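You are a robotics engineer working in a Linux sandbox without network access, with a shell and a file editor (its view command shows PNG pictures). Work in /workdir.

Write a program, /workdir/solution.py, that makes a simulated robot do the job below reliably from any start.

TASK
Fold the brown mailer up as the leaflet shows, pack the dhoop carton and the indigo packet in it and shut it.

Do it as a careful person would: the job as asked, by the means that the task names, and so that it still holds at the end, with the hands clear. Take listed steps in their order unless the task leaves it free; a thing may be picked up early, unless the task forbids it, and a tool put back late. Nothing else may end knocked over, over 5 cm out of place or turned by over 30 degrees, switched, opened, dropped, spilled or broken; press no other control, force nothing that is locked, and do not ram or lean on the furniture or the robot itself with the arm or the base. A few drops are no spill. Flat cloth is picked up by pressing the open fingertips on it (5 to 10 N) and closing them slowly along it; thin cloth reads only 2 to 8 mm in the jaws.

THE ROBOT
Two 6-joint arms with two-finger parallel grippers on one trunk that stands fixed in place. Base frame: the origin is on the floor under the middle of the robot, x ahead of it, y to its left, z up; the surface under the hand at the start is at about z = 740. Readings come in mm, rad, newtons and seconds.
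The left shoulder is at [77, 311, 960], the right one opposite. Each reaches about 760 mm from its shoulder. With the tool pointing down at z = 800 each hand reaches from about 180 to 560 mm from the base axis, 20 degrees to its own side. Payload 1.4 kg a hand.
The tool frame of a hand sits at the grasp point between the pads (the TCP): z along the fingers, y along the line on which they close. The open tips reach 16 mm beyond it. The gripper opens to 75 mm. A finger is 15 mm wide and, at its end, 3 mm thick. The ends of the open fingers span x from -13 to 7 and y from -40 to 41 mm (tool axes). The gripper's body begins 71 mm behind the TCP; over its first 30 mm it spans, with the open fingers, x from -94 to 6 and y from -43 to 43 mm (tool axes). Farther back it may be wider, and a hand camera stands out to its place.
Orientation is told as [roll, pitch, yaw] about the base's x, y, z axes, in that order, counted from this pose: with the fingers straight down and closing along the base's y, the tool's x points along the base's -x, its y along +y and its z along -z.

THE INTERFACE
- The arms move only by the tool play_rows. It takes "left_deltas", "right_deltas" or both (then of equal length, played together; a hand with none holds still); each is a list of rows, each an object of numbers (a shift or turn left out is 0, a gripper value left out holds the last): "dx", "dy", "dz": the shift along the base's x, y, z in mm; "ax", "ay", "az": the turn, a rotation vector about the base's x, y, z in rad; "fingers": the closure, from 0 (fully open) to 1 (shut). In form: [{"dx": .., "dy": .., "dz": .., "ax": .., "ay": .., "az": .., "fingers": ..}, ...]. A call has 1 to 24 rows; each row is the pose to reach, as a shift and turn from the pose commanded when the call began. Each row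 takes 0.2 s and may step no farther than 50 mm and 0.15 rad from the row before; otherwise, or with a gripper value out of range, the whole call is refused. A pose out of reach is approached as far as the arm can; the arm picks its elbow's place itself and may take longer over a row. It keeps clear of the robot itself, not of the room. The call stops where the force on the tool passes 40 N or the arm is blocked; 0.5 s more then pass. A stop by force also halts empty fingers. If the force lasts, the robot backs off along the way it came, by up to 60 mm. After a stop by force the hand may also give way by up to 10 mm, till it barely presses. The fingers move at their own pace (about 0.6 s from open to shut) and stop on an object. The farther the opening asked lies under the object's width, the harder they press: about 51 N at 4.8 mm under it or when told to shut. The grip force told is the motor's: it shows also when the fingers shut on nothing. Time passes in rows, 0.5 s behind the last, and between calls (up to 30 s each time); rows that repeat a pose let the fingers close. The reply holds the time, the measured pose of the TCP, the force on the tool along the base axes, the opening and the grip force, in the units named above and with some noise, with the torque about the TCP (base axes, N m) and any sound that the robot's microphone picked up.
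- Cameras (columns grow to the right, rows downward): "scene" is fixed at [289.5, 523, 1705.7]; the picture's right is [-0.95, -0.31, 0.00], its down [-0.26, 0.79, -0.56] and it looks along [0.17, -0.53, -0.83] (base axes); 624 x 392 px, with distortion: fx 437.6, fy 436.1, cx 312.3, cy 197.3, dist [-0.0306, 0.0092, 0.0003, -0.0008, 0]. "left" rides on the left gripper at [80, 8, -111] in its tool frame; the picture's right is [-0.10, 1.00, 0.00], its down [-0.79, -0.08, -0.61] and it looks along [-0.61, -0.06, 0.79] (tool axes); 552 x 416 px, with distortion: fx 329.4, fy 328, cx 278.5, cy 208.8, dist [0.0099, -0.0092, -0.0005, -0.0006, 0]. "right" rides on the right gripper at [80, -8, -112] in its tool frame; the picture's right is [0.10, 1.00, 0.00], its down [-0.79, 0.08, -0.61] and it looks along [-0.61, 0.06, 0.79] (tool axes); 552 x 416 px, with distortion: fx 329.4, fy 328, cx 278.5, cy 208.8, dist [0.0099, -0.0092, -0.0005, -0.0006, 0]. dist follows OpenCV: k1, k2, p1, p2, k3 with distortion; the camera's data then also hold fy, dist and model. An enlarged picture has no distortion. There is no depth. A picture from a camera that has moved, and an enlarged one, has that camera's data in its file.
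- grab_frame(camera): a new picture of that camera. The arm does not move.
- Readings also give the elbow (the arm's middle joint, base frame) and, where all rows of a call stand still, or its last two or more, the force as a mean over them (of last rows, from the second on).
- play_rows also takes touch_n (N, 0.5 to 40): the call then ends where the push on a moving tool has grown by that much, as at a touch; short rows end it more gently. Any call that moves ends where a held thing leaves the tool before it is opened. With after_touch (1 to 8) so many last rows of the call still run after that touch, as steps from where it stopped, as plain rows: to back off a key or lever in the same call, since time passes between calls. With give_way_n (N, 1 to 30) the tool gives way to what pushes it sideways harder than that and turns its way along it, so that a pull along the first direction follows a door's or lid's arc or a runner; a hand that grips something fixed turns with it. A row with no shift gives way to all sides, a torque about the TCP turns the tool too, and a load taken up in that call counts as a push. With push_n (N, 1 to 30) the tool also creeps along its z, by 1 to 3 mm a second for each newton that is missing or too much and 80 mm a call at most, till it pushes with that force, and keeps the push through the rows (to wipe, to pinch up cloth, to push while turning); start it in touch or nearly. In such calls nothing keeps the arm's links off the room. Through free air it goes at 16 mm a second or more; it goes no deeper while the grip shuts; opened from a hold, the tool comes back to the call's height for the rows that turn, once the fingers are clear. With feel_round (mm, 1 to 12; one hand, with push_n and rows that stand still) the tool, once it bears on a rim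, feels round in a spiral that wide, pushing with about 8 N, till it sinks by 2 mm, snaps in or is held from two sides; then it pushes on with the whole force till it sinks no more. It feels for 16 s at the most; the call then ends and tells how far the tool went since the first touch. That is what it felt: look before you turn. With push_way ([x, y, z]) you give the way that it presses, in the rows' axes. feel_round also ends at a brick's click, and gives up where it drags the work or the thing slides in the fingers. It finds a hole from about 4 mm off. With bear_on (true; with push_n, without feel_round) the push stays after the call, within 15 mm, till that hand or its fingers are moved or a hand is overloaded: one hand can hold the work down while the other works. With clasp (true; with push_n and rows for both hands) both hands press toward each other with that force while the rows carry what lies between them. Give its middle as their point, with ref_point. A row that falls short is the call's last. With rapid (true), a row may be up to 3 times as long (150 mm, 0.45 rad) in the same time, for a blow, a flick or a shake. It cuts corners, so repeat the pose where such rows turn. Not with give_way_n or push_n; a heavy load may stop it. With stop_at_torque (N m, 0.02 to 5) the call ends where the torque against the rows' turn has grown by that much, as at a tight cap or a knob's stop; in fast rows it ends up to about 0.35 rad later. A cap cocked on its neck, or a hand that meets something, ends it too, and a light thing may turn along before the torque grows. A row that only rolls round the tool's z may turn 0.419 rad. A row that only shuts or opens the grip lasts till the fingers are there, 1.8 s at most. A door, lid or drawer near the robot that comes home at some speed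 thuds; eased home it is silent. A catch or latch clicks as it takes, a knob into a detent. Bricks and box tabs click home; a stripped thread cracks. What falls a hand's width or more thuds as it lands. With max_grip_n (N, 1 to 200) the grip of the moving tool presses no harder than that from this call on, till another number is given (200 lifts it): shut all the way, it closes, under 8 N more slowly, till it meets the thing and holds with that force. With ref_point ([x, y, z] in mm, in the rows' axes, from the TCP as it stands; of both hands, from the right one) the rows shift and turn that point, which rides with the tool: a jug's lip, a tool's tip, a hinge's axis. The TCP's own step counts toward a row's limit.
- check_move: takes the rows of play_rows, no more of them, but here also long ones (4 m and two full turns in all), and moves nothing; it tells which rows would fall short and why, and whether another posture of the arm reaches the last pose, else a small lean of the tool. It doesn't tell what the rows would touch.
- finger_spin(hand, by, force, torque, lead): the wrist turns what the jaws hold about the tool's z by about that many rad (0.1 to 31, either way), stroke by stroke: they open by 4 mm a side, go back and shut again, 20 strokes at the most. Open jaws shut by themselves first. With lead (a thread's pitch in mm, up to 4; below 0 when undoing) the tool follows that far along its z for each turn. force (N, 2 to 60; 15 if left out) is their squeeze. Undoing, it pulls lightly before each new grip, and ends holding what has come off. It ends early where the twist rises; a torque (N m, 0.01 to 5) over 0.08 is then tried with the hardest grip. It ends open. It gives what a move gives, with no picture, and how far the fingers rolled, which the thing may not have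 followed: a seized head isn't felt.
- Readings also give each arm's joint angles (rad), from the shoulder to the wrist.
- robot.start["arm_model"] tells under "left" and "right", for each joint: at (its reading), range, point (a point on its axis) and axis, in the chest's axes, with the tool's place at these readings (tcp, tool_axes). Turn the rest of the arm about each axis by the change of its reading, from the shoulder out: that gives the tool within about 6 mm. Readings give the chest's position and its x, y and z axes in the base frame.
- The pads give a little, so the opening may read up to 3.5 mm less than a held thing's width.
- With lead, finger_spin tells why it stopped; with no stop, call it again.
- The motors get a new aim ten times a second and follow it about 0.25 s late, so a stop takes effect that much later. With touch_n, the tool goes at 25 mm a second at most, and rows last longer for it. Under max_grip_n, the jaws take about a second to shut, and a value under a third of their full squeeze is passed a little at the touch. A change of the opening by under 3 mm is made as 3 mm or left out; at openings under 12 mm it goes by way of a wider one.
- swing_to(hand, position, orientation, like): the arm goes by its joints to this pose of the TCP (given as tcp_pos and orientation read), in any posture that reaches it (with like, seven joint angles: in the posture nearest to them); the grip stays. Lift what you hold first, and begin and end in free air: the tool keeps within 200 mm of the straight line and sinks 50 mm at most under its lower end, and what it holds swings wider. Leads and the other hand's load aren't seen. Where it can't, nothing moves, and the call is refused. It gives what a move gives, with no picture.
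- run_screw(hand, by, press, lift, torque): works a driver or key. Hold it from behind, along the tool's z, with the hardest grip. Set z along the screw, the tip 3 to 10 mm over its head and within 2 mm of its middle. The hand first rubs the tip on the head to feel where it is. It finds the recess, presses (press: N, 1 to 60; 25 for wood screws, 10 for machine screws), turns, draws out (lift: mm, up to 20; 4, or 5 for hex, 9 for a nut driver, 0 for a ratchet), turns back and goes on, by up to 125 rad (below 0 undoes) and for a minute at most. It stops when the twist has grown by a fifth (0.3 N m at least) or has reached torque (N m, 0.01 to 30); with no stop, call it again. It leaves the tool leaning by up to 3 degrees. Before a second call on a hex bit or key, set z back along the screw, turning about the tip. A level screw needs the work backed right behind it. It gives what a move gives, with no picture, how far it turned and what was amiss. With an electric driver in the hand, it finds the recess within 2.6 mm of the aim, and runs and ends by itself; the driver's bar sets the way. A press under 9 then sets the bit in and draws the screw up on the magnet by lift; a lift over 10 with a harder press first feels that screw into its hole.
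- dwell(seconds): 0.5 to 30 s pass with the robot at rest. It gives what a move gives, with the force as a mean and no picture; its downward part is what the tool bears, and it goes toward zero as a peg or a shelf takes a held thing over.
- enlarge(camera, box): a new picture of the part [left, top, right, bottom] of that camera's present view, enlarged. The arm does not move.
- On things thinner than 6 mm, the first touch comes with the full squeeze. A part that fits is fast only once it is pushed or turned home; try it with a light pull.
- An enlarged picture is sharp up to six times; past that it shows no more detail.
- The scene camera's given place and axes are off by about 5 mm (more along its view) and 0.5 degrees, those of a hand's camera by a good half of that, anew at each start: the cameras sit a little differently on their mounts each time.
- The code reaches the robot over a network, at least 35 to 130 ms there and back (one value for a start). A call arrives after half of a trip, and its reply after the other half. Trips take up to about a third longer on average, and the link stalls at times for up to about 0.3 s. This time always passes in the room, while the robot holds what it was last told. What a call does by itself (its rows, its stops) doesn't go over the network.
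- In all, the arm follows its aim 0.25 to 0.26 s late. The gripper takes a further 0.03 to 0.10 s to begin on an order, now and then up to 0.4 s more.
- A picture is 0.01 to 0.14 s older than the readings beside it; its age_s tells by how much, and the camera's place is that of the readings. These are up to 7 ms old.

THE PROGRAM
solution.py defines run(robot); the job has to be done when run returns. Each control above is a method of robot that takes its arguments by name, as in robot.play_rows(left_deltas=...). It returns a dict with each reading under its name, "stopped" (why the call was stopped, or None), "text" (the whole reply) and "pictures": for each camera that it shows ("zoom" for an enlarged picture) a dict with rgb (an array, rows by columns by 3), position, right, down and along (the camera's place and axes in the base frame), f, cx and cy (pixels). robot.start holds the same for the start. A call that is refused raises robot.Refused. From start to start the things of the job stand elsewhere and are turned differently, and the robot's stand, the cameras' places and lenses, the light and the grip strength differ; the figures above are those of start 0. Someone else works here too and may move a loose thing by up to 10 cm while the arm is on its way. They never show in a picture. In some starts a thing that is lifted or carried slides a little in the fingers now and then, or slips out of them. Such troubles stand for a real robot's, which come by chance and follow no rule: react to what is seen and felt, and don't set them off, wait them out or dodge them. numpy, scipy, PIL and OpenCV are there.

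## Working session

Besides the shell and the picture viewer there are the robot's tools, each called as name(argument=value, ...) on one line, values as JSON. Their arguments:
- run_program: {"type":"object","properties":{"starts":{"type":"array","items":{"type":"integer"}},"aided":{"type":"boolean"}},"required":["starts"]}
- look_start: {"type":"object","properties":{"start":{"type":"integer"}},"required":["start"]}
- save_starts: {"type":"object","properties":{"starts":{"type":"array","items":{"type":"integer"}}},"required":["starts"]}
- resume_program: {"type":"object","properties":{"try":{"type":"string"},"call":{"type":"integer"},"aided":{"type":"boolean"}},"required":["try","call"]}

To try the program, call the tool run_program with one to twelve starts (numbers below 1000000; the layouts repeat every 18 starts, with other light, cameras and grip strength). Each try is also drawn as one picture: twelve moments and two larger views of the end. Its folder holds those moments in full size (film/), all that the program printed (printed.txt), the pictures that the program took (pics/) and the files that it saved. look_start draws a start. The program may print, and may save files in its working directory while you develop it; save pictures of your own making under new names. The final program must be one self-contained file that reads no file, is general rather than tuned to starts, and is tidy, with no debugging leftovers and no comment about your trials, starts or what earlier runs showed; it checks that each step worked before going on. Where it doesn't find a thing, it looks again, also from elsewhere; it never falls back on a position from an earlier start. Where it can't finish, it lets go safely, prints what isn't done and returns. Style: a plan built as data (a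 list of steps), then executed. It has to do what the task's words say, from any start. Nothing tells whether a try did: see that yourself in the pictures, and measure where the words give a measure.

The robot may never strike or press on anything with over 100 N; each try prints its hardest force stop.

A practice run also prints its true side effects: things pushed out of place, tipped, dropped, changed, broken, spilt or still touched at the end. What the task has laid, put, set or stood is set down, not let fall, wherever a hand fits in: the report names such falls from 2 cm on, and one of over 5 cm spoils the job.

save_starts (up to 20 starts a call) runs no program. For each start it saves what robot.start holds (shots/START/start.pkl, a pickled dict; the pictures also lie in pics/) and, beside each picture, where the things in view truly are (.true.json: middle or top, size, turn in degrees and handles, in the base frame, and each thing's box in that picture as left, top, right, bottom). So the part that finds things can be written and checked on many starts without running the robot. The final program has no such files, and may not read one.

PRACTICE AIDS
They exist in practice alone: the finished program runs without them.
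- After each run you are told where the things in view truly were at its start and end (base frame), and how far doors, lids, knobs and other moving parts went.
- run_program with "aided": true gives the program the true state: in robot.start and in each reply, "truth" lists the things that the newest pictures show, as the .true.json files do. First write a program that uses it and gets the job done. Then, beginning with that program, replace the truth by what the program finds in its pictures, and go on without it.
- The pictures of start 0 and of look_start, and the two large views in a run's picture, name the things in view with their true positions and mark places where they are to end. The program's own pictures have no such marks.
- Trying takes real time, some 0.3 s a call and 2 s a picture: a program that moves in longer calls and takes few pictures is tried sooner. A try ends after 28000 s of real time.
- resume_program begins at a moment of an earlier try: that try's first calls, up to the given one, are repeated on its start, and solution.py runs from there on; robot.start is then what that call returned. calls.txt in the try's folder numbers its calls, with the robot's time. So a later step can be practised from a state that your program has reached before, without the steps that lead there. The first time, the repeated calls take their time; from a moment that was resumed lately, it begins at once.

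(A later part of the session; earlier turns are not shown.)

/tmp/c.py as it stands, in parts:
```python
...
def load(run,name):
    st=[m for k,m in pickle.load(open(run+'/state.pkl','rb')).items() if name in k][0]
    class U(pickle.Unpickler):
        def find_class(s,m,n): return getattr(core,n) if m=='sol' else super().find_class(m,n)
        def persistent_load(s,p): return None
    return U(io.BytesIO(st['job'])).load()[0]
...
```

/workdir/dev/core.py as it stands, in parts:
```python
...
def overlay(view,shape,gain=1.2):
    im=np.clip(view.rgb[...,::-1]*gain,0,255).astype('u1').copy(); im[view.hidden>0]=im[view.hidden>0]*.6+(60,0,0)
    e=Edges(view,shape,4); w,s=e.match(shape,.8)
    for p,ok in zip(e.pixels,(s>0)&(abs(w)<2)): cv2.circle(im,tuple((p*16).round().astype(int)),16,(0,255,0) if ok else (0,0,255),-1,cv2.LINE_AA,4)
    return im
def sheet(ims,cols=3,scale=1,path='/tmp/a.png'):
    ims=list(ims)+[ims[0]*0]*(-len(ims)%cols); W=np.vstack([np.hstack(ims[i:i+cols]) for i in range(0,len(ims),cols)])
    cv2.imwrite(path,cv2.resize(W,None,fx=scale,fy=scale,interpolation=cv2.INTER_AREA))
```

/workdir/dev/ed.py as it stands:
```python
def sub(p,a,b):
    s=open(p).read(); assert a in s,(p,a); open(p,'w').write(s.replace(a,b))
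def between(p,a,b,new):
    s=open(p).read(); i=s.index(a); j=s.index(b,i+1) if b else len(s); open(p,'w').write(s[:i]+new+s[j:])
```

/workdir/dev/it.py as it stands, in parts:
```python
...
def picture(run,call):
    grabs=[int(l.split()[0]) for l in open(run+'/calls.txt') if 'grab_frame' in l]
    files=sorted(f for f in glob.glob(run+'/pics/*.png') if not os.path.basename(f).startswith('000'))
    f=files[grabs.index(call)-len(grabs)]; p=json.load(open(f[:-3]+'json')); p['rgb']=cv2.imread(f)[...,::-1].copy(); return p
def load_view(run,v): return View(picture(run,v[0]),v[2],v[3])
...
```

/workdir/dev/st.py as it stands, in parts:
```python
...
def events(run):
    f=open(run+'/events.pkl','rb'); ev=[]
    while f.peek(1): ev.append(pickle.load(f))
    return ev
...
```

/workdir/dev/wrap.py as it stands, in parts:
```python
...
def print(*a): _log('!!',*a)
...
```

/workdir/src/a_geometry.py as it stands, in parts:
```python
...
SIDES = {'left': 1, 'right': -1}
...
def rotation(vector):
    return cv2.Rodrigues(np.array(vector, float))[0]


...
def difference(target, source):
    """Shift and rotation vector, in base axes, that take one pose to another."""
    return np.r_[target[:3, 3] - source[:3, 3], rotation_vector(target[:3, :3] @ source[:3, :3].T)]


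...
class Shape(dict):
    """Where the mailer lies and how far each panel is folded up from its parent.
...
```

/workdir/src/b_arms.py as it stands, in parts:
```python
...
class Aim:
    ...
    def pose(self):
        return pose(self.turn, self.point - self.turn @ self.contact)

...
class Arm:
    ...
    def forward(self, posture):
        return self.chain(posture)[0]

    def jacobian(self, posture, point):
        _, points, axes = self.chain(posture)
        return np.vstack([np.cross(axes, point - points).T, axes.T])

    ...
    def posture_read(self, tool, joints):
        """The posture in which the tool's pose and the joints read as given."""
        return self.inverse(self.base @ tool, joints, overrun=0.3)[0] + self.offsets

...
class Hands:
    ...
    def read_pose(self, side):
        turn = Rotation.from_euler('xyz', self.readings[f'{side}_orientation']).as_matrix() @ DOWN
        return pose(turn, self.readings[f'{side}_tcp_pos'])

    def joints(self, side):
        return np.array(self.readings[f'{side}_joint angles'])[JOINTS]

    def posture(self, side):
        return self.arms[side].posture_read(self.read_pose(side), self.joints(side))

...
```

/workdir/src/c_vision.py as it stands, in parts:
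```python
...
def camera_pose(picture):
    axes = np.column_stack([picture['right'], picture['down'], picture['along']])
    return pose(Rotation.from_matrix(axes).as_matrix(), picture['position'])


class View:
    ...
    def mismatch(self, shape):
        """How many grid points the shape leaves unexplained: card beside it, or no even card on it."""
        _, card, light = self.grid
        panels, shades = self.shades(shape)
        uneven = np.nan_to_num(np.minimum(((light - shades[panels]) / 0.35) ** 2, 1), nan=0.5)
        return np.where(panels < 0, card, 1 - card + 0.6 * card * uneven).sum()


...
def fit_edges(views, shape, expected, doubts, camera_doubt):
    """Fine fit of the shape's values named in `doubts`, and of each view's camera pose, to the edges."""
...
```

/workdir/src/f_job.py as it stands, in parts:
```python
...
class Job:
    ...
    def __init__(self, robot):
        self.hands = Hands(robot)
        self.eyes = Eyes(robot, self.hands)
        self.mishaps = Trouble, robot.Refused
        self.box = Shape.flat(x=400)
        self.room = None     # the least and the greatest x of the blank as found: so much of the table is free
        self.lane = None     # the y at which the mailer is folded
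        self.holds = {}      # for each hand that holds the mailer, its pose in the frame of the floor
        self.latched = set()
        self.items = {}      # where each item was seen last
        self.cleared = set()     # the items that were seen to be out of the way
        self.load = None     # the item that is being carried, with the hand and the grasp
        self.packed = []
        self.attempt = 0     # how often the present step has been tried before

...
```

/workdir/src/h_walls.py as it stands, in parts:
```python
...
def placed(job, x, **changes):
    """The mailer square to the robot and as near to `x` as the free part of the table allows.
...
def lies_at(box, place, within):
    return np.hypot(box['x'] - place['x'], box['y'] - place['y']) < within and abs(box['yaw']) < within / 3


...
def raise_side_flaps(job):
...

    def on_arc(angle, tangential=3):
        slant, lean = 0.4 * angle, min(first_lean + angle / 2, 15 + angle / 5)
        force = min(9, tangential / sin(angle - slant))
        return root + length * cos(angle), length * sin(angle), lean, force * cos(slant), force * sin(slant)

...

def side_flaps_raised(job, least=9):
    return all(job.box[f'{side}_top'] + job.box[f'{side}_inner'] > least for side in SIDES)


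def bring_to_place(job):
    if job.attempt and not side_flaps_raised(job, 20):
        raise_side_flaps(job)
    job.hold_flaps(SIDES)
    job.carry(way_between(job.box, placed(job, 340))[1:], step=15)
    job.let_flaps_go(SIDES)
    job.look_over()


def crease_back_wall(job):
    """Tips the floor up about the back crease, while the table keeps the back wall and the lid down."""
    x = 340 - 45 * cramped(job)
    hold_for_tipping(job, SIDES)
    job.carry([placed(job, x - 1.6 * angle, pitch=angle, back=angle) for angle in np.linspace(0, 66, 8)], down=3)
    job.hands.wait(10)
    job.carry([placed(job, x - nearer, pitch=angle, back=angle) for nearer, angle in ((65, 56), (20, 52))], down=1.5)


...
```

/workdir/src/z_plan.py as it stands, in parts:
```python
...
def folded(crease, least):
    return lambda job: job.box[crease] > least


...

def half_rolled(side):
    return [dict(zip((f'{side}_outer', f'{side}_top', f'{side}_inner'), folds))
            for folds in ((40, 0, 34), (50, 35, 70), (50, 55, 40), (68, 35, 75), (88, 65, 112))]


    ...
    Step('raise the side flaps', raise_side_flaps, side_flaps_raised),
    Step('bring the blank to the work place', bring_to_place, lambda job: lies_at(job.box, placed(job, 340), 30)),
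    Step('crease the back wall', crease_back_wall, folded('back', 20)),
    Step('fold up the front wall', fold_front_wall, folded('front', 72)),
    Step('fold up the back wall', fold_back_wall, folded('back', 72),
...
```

```bash
cd /workdir; sed -i 's/tangential=3)/tangential=3.3)/' src/h_walls.py; cat dev/core.py; ls dev; cat src/c_vision.py
```

```text
import glob,sys,os,pickle,json,time
for _f in sorted(glob.glob('/workdir/src/[a-z]_*.py')): exec(compile(open(_f).read(),_f,'exec'))
np.set_printoptions(suppress=True,linewidth=200,precision=2)
def overlay(view,shape,gain=1.2):
    im=np.clip(view.rgb[...,::-1]*gain,0,255).astype('u1').copy(); im[view.hidden>0]=im[view.hidden>0]*.6+(60,0,0)
    e=Edges(view,shape,4); w,s=e.match(shape,.8)
    for p,ok in zip(e.pixels,(s>0)&(abs(w)<2)): cv2.circle(im,tuple((p*16).round().astype(int)),16,(0,255,0) if ok else (0,0,255),-1,cv2.LINE_AA,4)
    return im
def sheet(ims,cols=3,scale=1,path='/tmp/a.png'):
    ims=list(ims)+[ims[0]*0]*(-len(ims)%cols); W=np.vstack([np.hstack(ims[i:i+cols]) for i in range(0,len(ims),cols)])
    cv2.imwrite(path,cv2.resize(W,None,fx=scale,fy=scale,interpolation=cv2.INTER_AREA))
arm.py
blank.py
box.py
cal.py
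cal2.py
cal3.py
clampfit.py
core.py
dry.py
dry2.py
dryitems.py
e1.py
e10.py
e11.py
e12.py
e13.py
e14.py
e15.py
e16.py
e17.py
e18.py
e19.py
e2.py
e3.py
e4.py
e5.py
e6.py
e7.py
e8.py
e9.py
ed.py
fitcol.py
g.py
geo.py
it.py
itreg.py
last_experiment.py
lib0.py
lib1.py
mont.py
probe_arm.pkl
probe_body.pkl
recal.py
rect.py
scan.py
seq.py
settle.py
split.py
st.py
stop_on_trouble.py
wrap.py
x1.py
x2.py
x3.py
x4.py
x5.py
x6.py
x7.py
x8.py
# ---------------------------------------------------------------------------------------------------
# Seeing the mailer
# ---------------------------------------------------------------------------------------------------

BLANK_CORNER, BLANK_CELL = vec(-125, -232), 0.5


def blank_map():
    """The panel at each spot of the flat blank, -1 beside it."""
    labels = np.full((930, 840), -1, np.int16)
    for index, panel in enumerate(PANELS.values()):
        cv2.fillPoly(labels, [np.round((panel.outline - BLANK_CORNER) / BLANK_CELL).astype(np.int32)], index)
    return labels


def blank_edges():
    """Rows of points on the panels' edges: panel, u, v, outward direction, and the crease there or -1."""
    rows = []
    for name, panel in PANELS.items():
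        outline = np.array(panel.outline, float)
        middle = outline.mean(axis=0)
        joined = [other for other in CREASES if name in (other, PANELS[other].parent)]
        for a, b in zip(outline, np.roll(outline, -1, axis=0)):
            length = np.linalg.norm(b - a)
            normal = vec(b[1] - a[1], a[0] - b[0]) / length
            normal *= np.sign(normal @ (a - middle))
            on = [INDEX[other] for other in joined
                  if np.abs(([a, b] - vec(*PANELS[other].crease)) @ PANELS[other].outward).max() < 0.1]
            count = int(length / 5)
            for k in range(count):
                rows.append((INDEX[name], *(a + (b - a) * (k + 0.5) / count), *normal, on[0] if on else -1))
    return np.array(rows)


BLANK_MAP, BLANK_EDGES = blank_map(), blank_edges()


def ramp(values, low, high):
    return np.clip((values - low) / (high - low), 0, 1)


def sample(image, pixels, outside=0):
    flat = pixels.reshape(len(pixels), -1, 2).astype(np.float32)
    return cv2.remap(image, flat, None, cv2.INTER_LINEAR, borderValue=outside).reshape(pixels.shape[:-1])


def camera_pose(picture):
    axes = np.column_stack([picture['right'], picture['down'], picture['along']])
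    return pose(Rotation.from_matrix(axes).as_matrix(), picture['position'])


class View:
    """A picture without distortion or colour cast, its camera's pose, and what the robot hides in it."""

    def __init__(self, picture, camera, robot_parts):
        self.camera = camera
        self.focal = vec(picture['f'], picture.get('fy', picture['f']))
        self.centre = vec(picture['cx'], picture['cy'])
        lens = np.vstack([np.column_stack([np.diag(self.focal), self.centre]), Z])
        rgb = cv2.undistort(picture['rgb'], lens, np.array(picture.get('dist', [0.0] * 5)))
        rgb = cv2.GaussianBlur(rgb.astype(np.float32), (0, 0), 0.7)
        self.hidden = self.robot_mask(rgb, robot_parts)
        self.rgb = rgb = rgb / self.colour_cast(rgb)
        red, green, blue = np.moveaxis(rgb, 2, 0)
        self.light = np.log(red + green + 10)
        self.warmth = red - blue
        saturation = self.warmth / (red + blue + 6)
        hue = (green - blue) / np.maximum(self.warmth, 1)
        self.card = (ramp(saturation, 0.1, 0.2) * ramp(saturation, 0.66, 0.56)
                     * ramp(hue, 0.3, 0.38) * ramp(hue, 0.8, 0.7))
        grid = np.stack(np.meshgrid(np.arange(3, rgb.shape[1], 6), np.arange(3, rgb.shape[0], 6)), -1).reshape(-1, 2)
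        grid = grid[self.hidden[grid[:, 1], grid[:, 0]] == 0]
        self.grid = self.rays(grid), self.card[grid[:, 1], grid[:, 0]], self.light[grid[:, 1], grid[:, 0]]

    def robot_mask(self, rgb, parts):
        mask = np.zeros(rgb.shape[:2], np.float32)
        for part in parts:
            pixels, depth = self.project(part)
            if depth.min() > 5:
                cv2.fillConvexPoly(mask, cv2.convexHull(pixels.clip(-5000, 5000).astype(np.int32)), 1)
        near = cv2.dilate(mask, np.ones((31, 31)))
        black = (rgb.max(axis=2) < 70) & (np.ptp(rgb, axis=2) < 12)
        return cv2.dilate(np.maximum(mask, near * black), np.ones((7, 7)))

    def colour_cast(self, rgb):
        """The tint of the grey table."""
        colours = rgb[::4, ::4][self.hidden[::4, ::4] == 0]
        grey = colours[(np.ptp(colours, axis=1) < 0.3 * colours.max(axis=1)) & (colours[:, 0] < 1.12 * colours[:, 2])
                       & (colours.min(axis=1) > 50) & (colours.max(axis=1) < 235)]
        if len(grey) < 200:
            return np.ones(3, np.float32)
        return np.median(grey / grey.mean(axis=1, keepdims=True), axis=0)

    def project(self, points):
        local = (points - self.camera[:3, 3]) @ self.camera[:3, :3]
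        return local[:, :2] / np.maximum(local[:, 2:], 1) * self.focal + self.centre, local[:, 2]

    def rays(self, pixels):
        return np.column_stack([(pixels - self.centre) / self.focal, np.ones(len(pixels))])

    def on_level(self, pixels, height):
        rays = self.rays(pixels) @ self.camera[:3, :3].T
        return self.camera[:3, 3] + rays * (height - self.camera[2, 3]) / np.minimum(rays[:, 2:], -0.01)

    def panels_hit(self, shape, rays):
        """The nearest panel along each ray, or -1."""
        seen_from = np.linalg.inv(shape.frames) @ self.camera
        eyes, ways = seen_from[:, :3, 3:], seen_from[:, :3, :3] @ rays.T
        faces = np.where(eyes[:, 2] > HALF_CARD, 2 * HALF_CARD, 0)
        depth = (faces - eyes[:, 2]) / np.where(np.abs(ways[:, 2]) < 1e-6, 1e-6, ways[:, 2])
        u, v = (((eyes[:, k] + depth * ways[:, k] - BLANK_CORNER[k]) / BLANK_CELL + 0.5)
                .clip(0, BLANK_MAP.shape[1 - k] - 1).astype(int) for k in (0, 1))
        depth[(BLANK_MAP[v, u] != np.arange(len(PANELS))[:, None]) | (depth < 0)] = np.inf
        return np.where(np.isfinite(depth.min(axis=0)), depth.argmin(axis=0), -1)

    def shades(self, shape):
        """The panel under each grid point, and the mean brightness of each panel."""
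        rays, card, light = self.grid
        panels = self.panels_hit(shape, rays)
        sums, counts = (np.bincount(panels + 1, values, len(PANELS) + 1)[1:] for values in (card * light, card))
        return panels, np.where(counts > 2, sums / (counts + 1e-6), np.nan)

    def mismatch(self, shape):
        """How many grid points the shape leaves unexplained: card beside it, or no even card on it."""
        _, card, light = self.grid
        panels, shades = self.shades(shape)
        uneven = np.nan_to_num(np.minimum(((light - shades[panels]) / 0.35) ** 2, 1), nan=0.5)
        return np.where(panels < 0, card, 1 - card + 0.6 * card * uneven).sum()


class Edges:
    """The edges of a shape that should show in a view, and how strongly the picture has one nearby."""

    def __init__(self, view, shape, reach):
        self.view = view
        self.panel, crease = BLANK_EDGES[:, [0, 5]].T.astype(int)
        outward = np.column_stack([BLANK_EDGES[:, 3:5], np.zeros(len(crease))])
        facings = np.sign((np.linalg.inv(shape.frames) @ view.camera[:, 3])[:, 2] - HALF_CARD)
        faces, facing = shape.frames[:, :3, 2] * facings[:, None], facings[self.panel]
        folds = np.array([0] + [shape[name] for name in CREASES] + [0])[crease].clip(-110, 110)
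        mitre = facing * HALF_CARD * np.tan(np.radians(folds) / 2)
        self.local = np.column_stack([BLANK_EDGES[:, 1:3], HALF_CARD * (1 + facing)]) - outward * mitre[:, None]

        pixels, depth = view.project(self.points(shape))
        along, out = (view.project(self.points(shape, way))[0] - pixels for way in (np.cross(outward, Z), outward))
        along /= np.linalg.norm(along, axis=1, keepdims=True) + 1e-9
        normal = along[:, ::-1] * (1, -1)
        normal *= np.sign((normal * out).sum(axis=1, keepdims=True))
        inside, outside = (view.panels_hit(shape, view.rays(pixels + k * normal)) for k in (-2.5, 3.5))
        shades = view.shades(shape)[1]
        contrast = np.nan_to_num(shades[self.panel] - shades[outside])
        contrast[(faces[self.panel] * faces[outside]).sum(axis=1) > 0.88] = 0
        shows = ((depth > 30) & (inside == self.panel) & ((outside < 0) | (np.abs(contrast) > 0.15))
                 & (sample(view.hidden, pixels[:, None] + normal[:, None] * [[-4], [0], [4]], 1).max(axis=1) < 0.1))

        self.panel, self.local = self.panel[shows], self.local[shows]
        self.pixels, self.normal = pixels[shows], normal[shows]
        self.offsets = np.arange(-reach, reach + 0.1, 0.5)
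        self.strength = np.zeros((0, len(self.offsets)))
        if shows.any():
            self.strength = self.edge_strength(along[shows], outside[shows] < 0, np.sign(contrast[shows]))

    def points(self, shape, shift=0):
        frames = shape.frames[self.panel]
        return np.einsum('nij,nj->ni', frames[:, :3, :3], self.local + shift) + frames[:, :3, 3]

    def edge_strength(self, along, outline, polarity):
        def profile(image, shift):
            line = self.pixels[:, None] + self.normal[:, None] * (self.offsets + shift)[:, None]
            return sum(sample(image, line + k * along[:, None]) for k in (-1.5, 0, 1.5)) / 3

        view = self.view
        card_in, card_out = profile(view.card, -3), profile(view.card, 4)
        warmth = (profile(view.warmth, -1) - profile(view.warmth, 1)) / (np.abs(profile(view.warmth, -3)) + 10)
        light = (profile(view.light, -1) - profile(view.light, 1)) * polarity[:, None]
        strength = np.where(outline[:, None], 2 * warmth * (1 - card_out), 4 * light * card_out) * card_in
        clear = 1 - np.maximum(profile(view.hidden, -3), profile(view.hidden, 3))
        return np.tanh(np.maximum(strength, 0)) * clear

    def positions(self, shape):
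        """How far along its normal each point has moved in the picture."""
        return ((self.view.project(self.points(shape))[0] - self.pixels) * self.normal).sum(axis=1)

    def match(self, shape, spread):
        """For each point, the way to the likeliest edge in the picture, and that edge's strength."""
        positions = self.positions(shape)
        peaks = (self.strength >= np.roll(self.strength, 1, 1)) & (self.strength > np.roll(self.strength, -1, 1))
        peaks[:, [0, -1]] = False
        score = self.strength * peaks / (1 + ((self.offsets - positions[:, None]) / (2 * spread)) ** 2)
        rows, best = np.arange(len(score)), score.argmax(axis=1).clip(1, len(self.offsets) - 2)
        before, at, after = (self.strength[rows, best + k] for k in (-1, 0, 1))
        fine = 0.25 * np.clip((before - after) / np.minimum(before - 2 * at + after, -1e-6), -1, 1)
        return self.offsets[best] + fine - positions, at * peaks[rows, best] * (at > 0.15)

    def camera_slopes(self, shape):
        """The points' motion along their normals for a shift and a turn of the camera."""
        points = self.points(shape)
        pixels = self.view.project(points)[0]
        shift = np.column_stack([((self.view.project(points - axis * 0.1)[0] - pixels) * self.normal).sum(axis=1) * 10
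                                 for axis in (X, Y, Z)])
        return np.hstack([shift, np.cross(points - self.view.camera[:3, 3], shift)])


def scan_table(views, shape, reach):
    """The shape, shifted by up to `reach` and turned, where it explains the pictures best."""
    shifts = np.arange(-reach, reach + 1, 40)
    trials = (shape.but(x=shape['x'] + x, y=shape['y'] + y, yaw=shape['yaw'] + yaw)
              for x, y, yaw in product(shifts, shifts, range(-40, 41, 20)))
    return min(trials, key=lambda trial: sum(view.mismatch(trial) for view in views))


def search_shape(views, shape, expected, doubts, scales):
    """Coarse fit: tries steps in each value of the shape for as long as they explain more of the pictures."""
    def cost(trial):
        straying = sum(np.log1p(((trial[name] - expected[name]) / doubt) ** 2) for name, doubt in doubts.items())
        return sum(view.mismatch(trial) for view in views) + 1.5 * straying

    loose = [name for name, doubt in doubts.items() if doubt > 2]
    moves = [{name: 0.5 if name in ('yaw', 'roll') else 1} for name in loose]
    moves += [{PANELS[name].parent: 1, name: -1} for name in loose if name in PANELS and PANELS[name].parent in loose]
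    best = cost(shape)
    for scale, move, sign in product(scales, moves, (1, -1)):
        for _ in range(4):
            trial = shape.but(**{name: shape[name] + sign * scale * share for name, share in move.items()})
            if (value := cost(trial)) >= best:
                break
            shape, best = trial, value
    return shape, best


@dataclass
class Fit:
    shape: Shape
    quality: float             # the share of the expected edge points that were found
    seen: np.ndarray           # the number of edge points found on each panel
    information: np.ndarray    # what the pictures alone tell about the values that were fitted


def fit_edges(views, shape, expected, doubts, camera_doubt):
    """Fine fit of the shape's values named in `doubts`, and of each view's camera pose, to the edges."""
    names, given = list(doubts), [view.camera for view in views]
    prior = np.r_[[doubts[name] for name in names], np.tile(camera_doubt, len(views))] ** -2.0
    for reach, spread in ((16, 6), (10, 3), (6, 1.5), (4, 0.8)):
        all_edges = [Edges(view, shape, reach) for view in views]
        for _ in range(3):
            trials = [shape.but(**{name: shape[name] + 0.01}) for name in names]
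            information, pull = np.zeros((len(prior),) * 2), np.zeros(len(prior))
            found = []
            for k, edges in enumerate(all_edges):
                ways, strength = edges.match(shape, spread)
                positions = edges.positions(shape)
                slopes = np.zeros((len(ways), len(prior)))
                for column, trial in enumerate(trials):
                    slopes[:, column] = (edges.positions(trial) - positions) * 100
                slopes[:, len(names) + 6 * k:][:, :6] = edges.camera_slopes(shape)
                weights = strength / (1 + (ways / spread) ** 2) / (2 * spread) ** 2
                information += slopes.T @ (slopes * weights[:, None])
                pull += slopes.T @ (weights * ways)
                found.append(edges.panel[(strength > 0) & (np.abs(ways) < 2)])
            strayed = np.concatenate([[shape[name] - expected[name] for name in names],
                                      *(difference(view.camera, camera) for view, camera in zip(views, given))])
            step = np.linalg.solve(information + np.diag(prior), pull - prior * strayed)
            shape = shape.but(**{name: shape[name] + change for name, change in zip(names, step)})
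            for view, twist in zip(views, step[len(names):].reshape(-1, 6)):
                view.camera = nudged(view.camera, twist)
    seen = np.bincount(np.concatenate(found), minlength=len(PANELS))
    return Fit(shape, seen.sum() / (10 + sum(len(edges.panel) for edges in all_edges)), seen, information)
```

```bash
cd /workdir; cat dev/it.py | head -20; cat > dev/lk.py <<'E'
"""python3 dev/lk.py runs/NNN call : overlay of a look (got, truth) -> /tmp/a.png"""
import sys; sys.path.insert(0,'/workdir/dev')
from it import *
def views_of(run,call):
    d=pickle.load(open(f'{run}/look{call:04d}.pkl','rb')); return d,[load_view(run,v) for v in d['views']]
if __name__=='__main__':
    run=glob.glob(sys.argv[1]+'*')[-1]; d,V=views_of(run,int(sys.argv[2]))
    sheet([overlay(v,Shape(d['got'])) for v in V],2)
E
```

```text
exec(open('/workdir/dev/core.py').read())
def picture(run,call):
    grabs=[int(l.split()[0]) for l in open(run+'/calls.txt') if 'grab_frame' in l]
    files=sorted(f for f in glob.glob(run+'/pics/*.png') if not os.path.basename(f).startswith('000'))
    f=files[grabs.index(call)-len(grabs)]; p=json.load(open(f[:-3]+'json')); p['rgb']=cv2.imread(f)[...,::-1].copy(); return p
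def load_view(run,v): return View(picture(run,v[0]),v[2],v[3])
def load_item(f):
    d=pickle.load(open(f,'rb')); d['v']=load_view(os.path.dirname(f),d['view']); d['it']=DHOOP if 'dh' in d['item'] else INDIGO; return d
```

```bash
cd /workdir; python3 dev/lk.py runs/110 79
```

```text
(no output)
```

View /tmp/a.png

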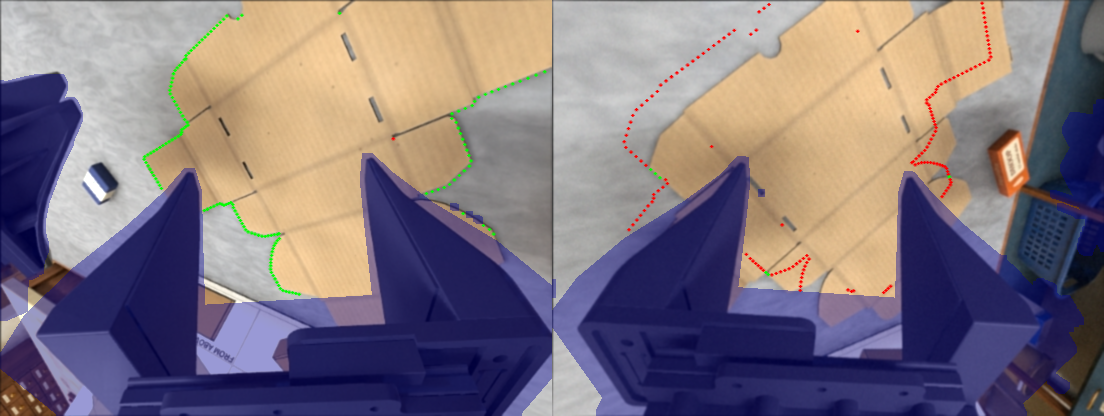

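```bash
cd /workdir; cat > /tmp/d.py <<'E'
import sys; sys.path.insert(0,'dev')
from st import *
import it
run='runs/110_start48'; job=load(run,'bring the blank'); h=job.hands
ev={c:v for c,k,v in events(run) if isinstance(v,dict)}
for c in sorted(ev)[-3:]:
    h.readings=ev[c]; print(c,ev[c]['clock'],[np.degrees(h.joints(s)).round(1) for s in SIDES],ev[c]['right_tcp_pos'],ev[c]['text'][-200:].split('\n')[-1][:150])
d=pickle.load(open(run+'/look0079.pkl','rb'))
for v in d['views']:
    p=it.picture(run,v[0]); s=v[1]; a=h.arms[s]; T=camera_pose(p)@np.linalg.inv(job.eyes.told[s])
    print(s,p.get('age_s'),'cam vs reading',difference(T,h.read_pose(s)),'model-told',difference(v[2],camera_pose(p)),'\n off',np.degrees(a.offsets),'post',np.degrees(a.posture_read(T,h.joints(s))-a.offsets), 'fk',difference(np.linalg.inv(a.base)@a.forward(h.joints(s)),h.read_pose(s)))
print(np.degrees(a.low),np.degrees(a.high))
E
python3 /tmp/d.py; grep '^ cal' runs/094_start48/log.txt | cut -c1-300
```

```text
75 133.9 [array([-21.7,   1.5, 144.5,  17.3,  62.7,  22.9]), array([26.4, 64.6, 43.1, 60.4, 59.1, 13.3])] [476.4, 11.9, 840.0] chest axes: [[1.0, 0.0, 0.0001], [0.0, 1.0, 0.0], [-0.0001, 0.0, 1.0]]
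76 137.0 [array([-28.9,  -7.6, 137. ,  37.3,  70.6,  13.8]), array([23.1, 69.6, 25. , 76. , 67.2,  9.6])] [501.6, -34.5, 863.7] chest axes: [[1.0, 0.0, 0.0], [0.0, 1.0, 0.0], [0.0, 0.0, 1.0]]
77 139.6 [array([-7.1, 24.9, 88.4, 77.5, 61.8, -8.2]), array([35.1, 46.9, 55.6, 72.2, 60.2, 46.4])] [367.5, 51.2, 941.5] chest axes: [[1.0, 0.0, 0.0], [0.0, 1.0, 0.0], [0.0, 0.0, 1.0]]
left 0.029 cam vs reading [ 0.14  0.03 -1.05  0.    0.   -0.  ] model-told [ 9.65 -2.68  3.42 -0.01  0.05  0.01] 
 off [-0.06 -0.58  1.41  2.06 -0.07  0.52] post [-7.13 24.96 88.55 77.3  61.84 -8.2 ] fk [-0.06 -0.2  -0.13  0.    0.   -0.  ]
right 0.029 cam vs reading [ 0.38 -0.55 -0.08  0.   -0.    0.  ] model-told [-16.67  -0.68  -7.8    0.05  -0.11   0.09] 
 off [ 0.09  0.86  0.15 -4.9   0.24 -5.84] post [35.07 46.95 55.53 72.21 60.17 46.34] fk [ 0.08 -0.38 -0.16 -0.   -0.    0.  ]
[-147.91  -87.14    2.15  -88.      2.24 -118.  ] [173.   118.   175.    83.1  178.   112.16]
 cal 18 [1.9, 1.0, 1.7, 1.0, 1.2, 3.2, 2.0, 1.0, 1.8, 1.9, 1.5, 1.5, 3.0, 2.5, 2.2, 1.7, 3.0, 2.5] {'left': [-0.1, -0.6, 1.4, 2.1, -0.1, 0.5], 'right': [0.1, 0.9, 0.2, -4.9, 0.2, -5.8]} 393,158,0 y31.4 p0 r0 
```

```bash
cd /workdir; cat > /tmp/d.py <<'E'
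import sys; sys.path.insert(0,'dev')
from lk import *
import st
def free_fit(v,T):
    best=None
    for a,b in product((-0.1,-0.05,0,0.05,0.1),repeat=2):
        w=copy(v); w.camera=v.camera@pose(rotation((a,b,0))); m=w.mismatch(T)
        if best is None or m<best[0]: best=m,w
    w=best[1]; f=fit_edges([w],T,T,{},(30,30,30,.1,.1,.1)); f=fit_edges([w],T,T,{},(30,30,30,.1,.1,.1)); return w,f
for run,call in (('runs/110_start48',79),('runs/110_start48',69),('runs/094_start48',69),('runs/094_start48',79)):
    d,V=views_of(run,call); T=Shape(d['truth']); job=st.load(run,'bring the blank')
    ev={c:v for c,k,v in st.events(run) if isinstance(v,dict)}; job.hands.readings=ev[max(c for c in ev if c<call)]
    for v,rec in zip(V,d['views']):
        s=rec[1]; w,f=free_fit(v,T); tw=difference(w.camera,v.camera); a=job.hands.arms[s]
        J=a.jacobian(job.hands.posture(s),v.camera[:3,3]); W=np.array([1,1,1,300,300,300])
        print(run[5:8],call,s,'q%.2f'%f.quality,tw[:3],np.degrees(tw[3:]),'dq',np.degrees(np.linalg.lstsq(J*W[:,None],tw*W,rcond=None)[0]).round(1),np.degrees(job.hands.joints(s)).round())
E
python3 /tmp/d.py
```

```text
110 79 left q0.94 [ 0.87 -2.95  2.55] [ 0.59 -0.33  0.1 ] dq [ 0.5 -0.3 -0.4 -0.   0.4  0.8] [-7. 25. 88. 78. 62. -8.]
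110 79 right q0.90 [-7.79 -1.63 -8.48] [-2.2   1.57 -0.47] dq [ 0.3 -1.4  5.  -1.4  1.   0.7] [35. 47. 56. 72. 60. 46.]
110 69 left q0.93 [ 0.76 -2.39  0.93] [ 0.5  -0.38  0.06] dq [ 0.4 -0.2 -0.2 -0.3  0.3  0.6] [-7. 24. 89. 77. 62. -8.]
110 69 right q0.92 [-1.99  2.78  1.11] [-0.65 -0.26 -0.33] dq [ 0.4 -0.2 -0.1  0.1  0.8  0.6] [36. 46. 54. 72. 60. 47.]
094 69 left q0.94 [ 0.57 -2.32  0.97] [ 0.48 -0.38  0.01] dq [ 0.4 -0.3 -0.1 -0.3  0.3  0.6] [-7. 24. 89. 77. 62. -9.]
094 69 right q0.93 [-2.01  2.55  1.04] [-0.64 -0.28 -0.37] dq [ 0.4 -0.3  0.1  0.   0.8  0.7] [35. 46. 55. 72. 61. 47.]
094 79 left q0.94 [ 1.01 -1.5   0.49] [ 0.31 -0.3   0.14] dq [ 0.2 -0.1 -0.2 -0.3  0.2  0.5] [-7. 25. 89. 77. 62. -8.]
094 79 right q0.92 [-4.32 -1.81 -6.01] [-1.58  1.05 -0.34] dq [ 0.1 -0.8  3.2 -0.8  0.7  0.4] [35. 47. 55. 72. 60. 46.]
```

```bash
cd /workdir; ./short_log 094_start48 0 30 | grep -A8 "raise the side" | cut -c1-150 | head -12; ./ev 094_start48 75 88 right; sed -n 76,90p runs/094_start48/calls.txt; sed -i "s/for run,call in .*/for run,call in [('runs\/094_start48',int(a)) for a in sys.argv[1:]]:/" /tmp/d.py; python3 /tmp/d.py $(ls runs/094_start48/look00[89]*.pkl | sed 's/.*look00//; s/.pkl//' | head -2)
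```

```text
== raise the side flaps call 66 t=119 real 134
 look 69 raise_side_flaps q0.96 err[-0.2 1.2 0.2] 394,157,-0 y31.1 
 look 72 raise_side_flaps q0.88 err[-0.2 0.7 0.2] 395,157,-0 y31.1 
 look 79 raise_side_flaps FAILED err[5.4 -45.8 0.9] 366,195,0 y30.5 li=48(-24) ri=5(+20)
!! raise the side flaps: the mailer is not to be made out
 look 86 take_stock q0.95 err[-1.4 1.5 0.1] 366,195,0 y30.5 lt=-1(+12) li=48(-15) rt=1(-7) ri=5(+9)
 look 89 raise_side_flaps q0.96 err[-1.0 2.6 0.2] 366,195,0 y30.5 lt=-1(+13) li=48(-15) rt=1(-7) ri=5(+10)
 look 92 raise_side_flaps q0.88 err[-1.7 0.5 0.3] 366,195,0 y30.5 lt=-1(+12) li=48(-17) rt=1(-7) ri=5(+6)
 look 99 raise_side_flaps q0.96 err[-2.0 1.7 0.2] 367,205,0 y29.8 lt=1(+13) li=48(-15) rt=4(-11) ri=7(+14)
== bring the blank to the work place call 99 t=168 real 210
 look 108 bring_to_place q0.95 err[-2.4 -0.4 0.2] 354,23,0 y2.3 F=1(+3) lo=1 li=48 ro=1(+3) rt=4(-4) ri=26
== crease the back wall call 108 t=187 real 247
75 t133.8 r [478,4,817] F[10,0,0] w74.9 g0 
76 t136.5 r [513,-29,887] F[4,0,2] w74.8 g0 
77 t139.2 r [368,51,940] F[-5,-3,-3] w74.8 g0 
80 t141.7 r [369,52,943] F[-4,-3,-2] w74.8 g0 
81 t142.8 r [369,52,943] F[-3,-3,-3] w74.8 g0 
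82 t143.9 r [370,52,943] F[0,1,0] w74.8 g0 
83 t145.1 r [370,52,943] F[0,0,1] w74.8 g0 
84 t146.9 r [372,53,950] F[-1,-1,-1] w74.8 g0 
87 t150.2 r [341,91,947] F[2,1,1] w74.8 g0 
76 136.5 s play_rows
77 139.2 s play_rows
78 139.2 s grab_frame
79 139.4 s grab_frame
80 141.7 s play_rows
81 142.8 s play_rows
82 143.9 s play_rows
83 145.1 s play_rows
84 146.9 s play_rows
85 147.0 s grab_frame
86 147.2 s grab_frame
87 150.2 s play_rows
88 150.3 s grab_frame
89 150.4 s grab_frame
90 154.4 s play_rows
094 86 left q0.94 [ 1.17 -1.5   0.29] [ 0.3  -0.29  0.14] dq [ 0.2 -0.  -0.2 -0.3  0.2  0.5] [-7. 25. 89. 77. 62. -8.]
094 86 right q0.90 [-0.83  1.23  1.32] [-0.52 -0.22 -0.24] dq [ 0.2 -0.1 -0.3  0.3  0.6  0.3] [35. 47. 54. 73. 60. 46.]
094 89 left q0.93 [ 1.1  -3.97  1.68] [ 0.52 -0.33 -0.04] dq [ 0.8 -0.4 -0.1 -0.3  0.2  0.9] [-14.  21.  94.  79.  63. -16.]
094 89 right q0.91 [-1.29  1.78  0.75] [-0.65 -0.29 -0.33] dq [ 0.2 -0.1 -0.2  0.3  0.8  0.4] [41. 46. 57. 68. 61. 53.]
```

```bash
cd /workdir; python3 - <<'E'
import sys; sys.path.insert(0,'dev')
from ed import *
p='src/z_plan.py'
sub(p,"""def half_rolled(side):""","""def rocked():
    return [dict(back=30)] + [dict(back=angle, pitch=angle) for angle in (24, 28, 32)]


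def half_rolled(side):""")
sub(p,"bring_to_place, lambda job: lies_at(job.box, placed(job, 340), 30)),","bring_to_place, at_work_place),")
sub(p,"crease_back_wall, folded('back', 20)),","crease_back_wall, folded('back', 20), rocked()),")
sub(p,"fold_front_wall, folded('front', 72)),","fold_front_wall, folded('front', 72), rocked()),")
p='src/h_walls.py'
sub(p,"def side_flaps_raised(job, least=9):","def side_flaps_raised(job, least=14):")
sub(p,"""def crease_back_wall(job):""","""def at_work_place(job):
    return lies_at(job.box, placed(job, 340), 30) and side_flaps_raised(job, 23)


def crease_back_wall(job):""")
sub(p,"""    if job.attempt and not side_flaps_raised(job, 20):
""","""    if not side_flaps_raised(job, 16 if job.attempt else 0):
""") if False else None
sub(p,"not side_flaps_raised(job, 20):","not side_flaps_raised(job, 17):")
sub('src/f_job.py',"self.mishaps = Trouble, robot.Refused","self.mishaps = Trouble, robot.Refused, ValueError      # the last from a fit that breaks down")
E
./b; OMP_NUM_THREADS=1 python3 dev/dry2.py 3 15 | cut -c1-200 | grep -v "put ("; grep -h "side effects\|dhoop" runs/094_start33/log.txt | head -5 | cut -c1-150
```

```text
--- 3: 287 calls 
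  crease the back wall: [lim lj4 3] [lim rj4 3]
  fold up the front wall: [lim lj4 1]
--- 15: 288 calls 
  raise the side flaps: [shelf l 7]
  bring the blank to the work place: [hand near dhoop 0]
  fold up the front wall: [lim lj4 1]
== see that the dhoop carton is out of the way call 38 t=63 real 68
 item 40 find_item/find_in_view dhoop none true [307.0, 367.0, 749.0] y95.0 t0
 item 42 find_item/find_in_view dhoop none true [307.0, 367.0, 749.0] y95.0 t0
 item 44 find_item/find_in_view dhoop 308,369 y93 true [307.0, 367.0, 749.0] y95.0 t0
== pack the dhoop carton call 315 t=627 real 1233
```

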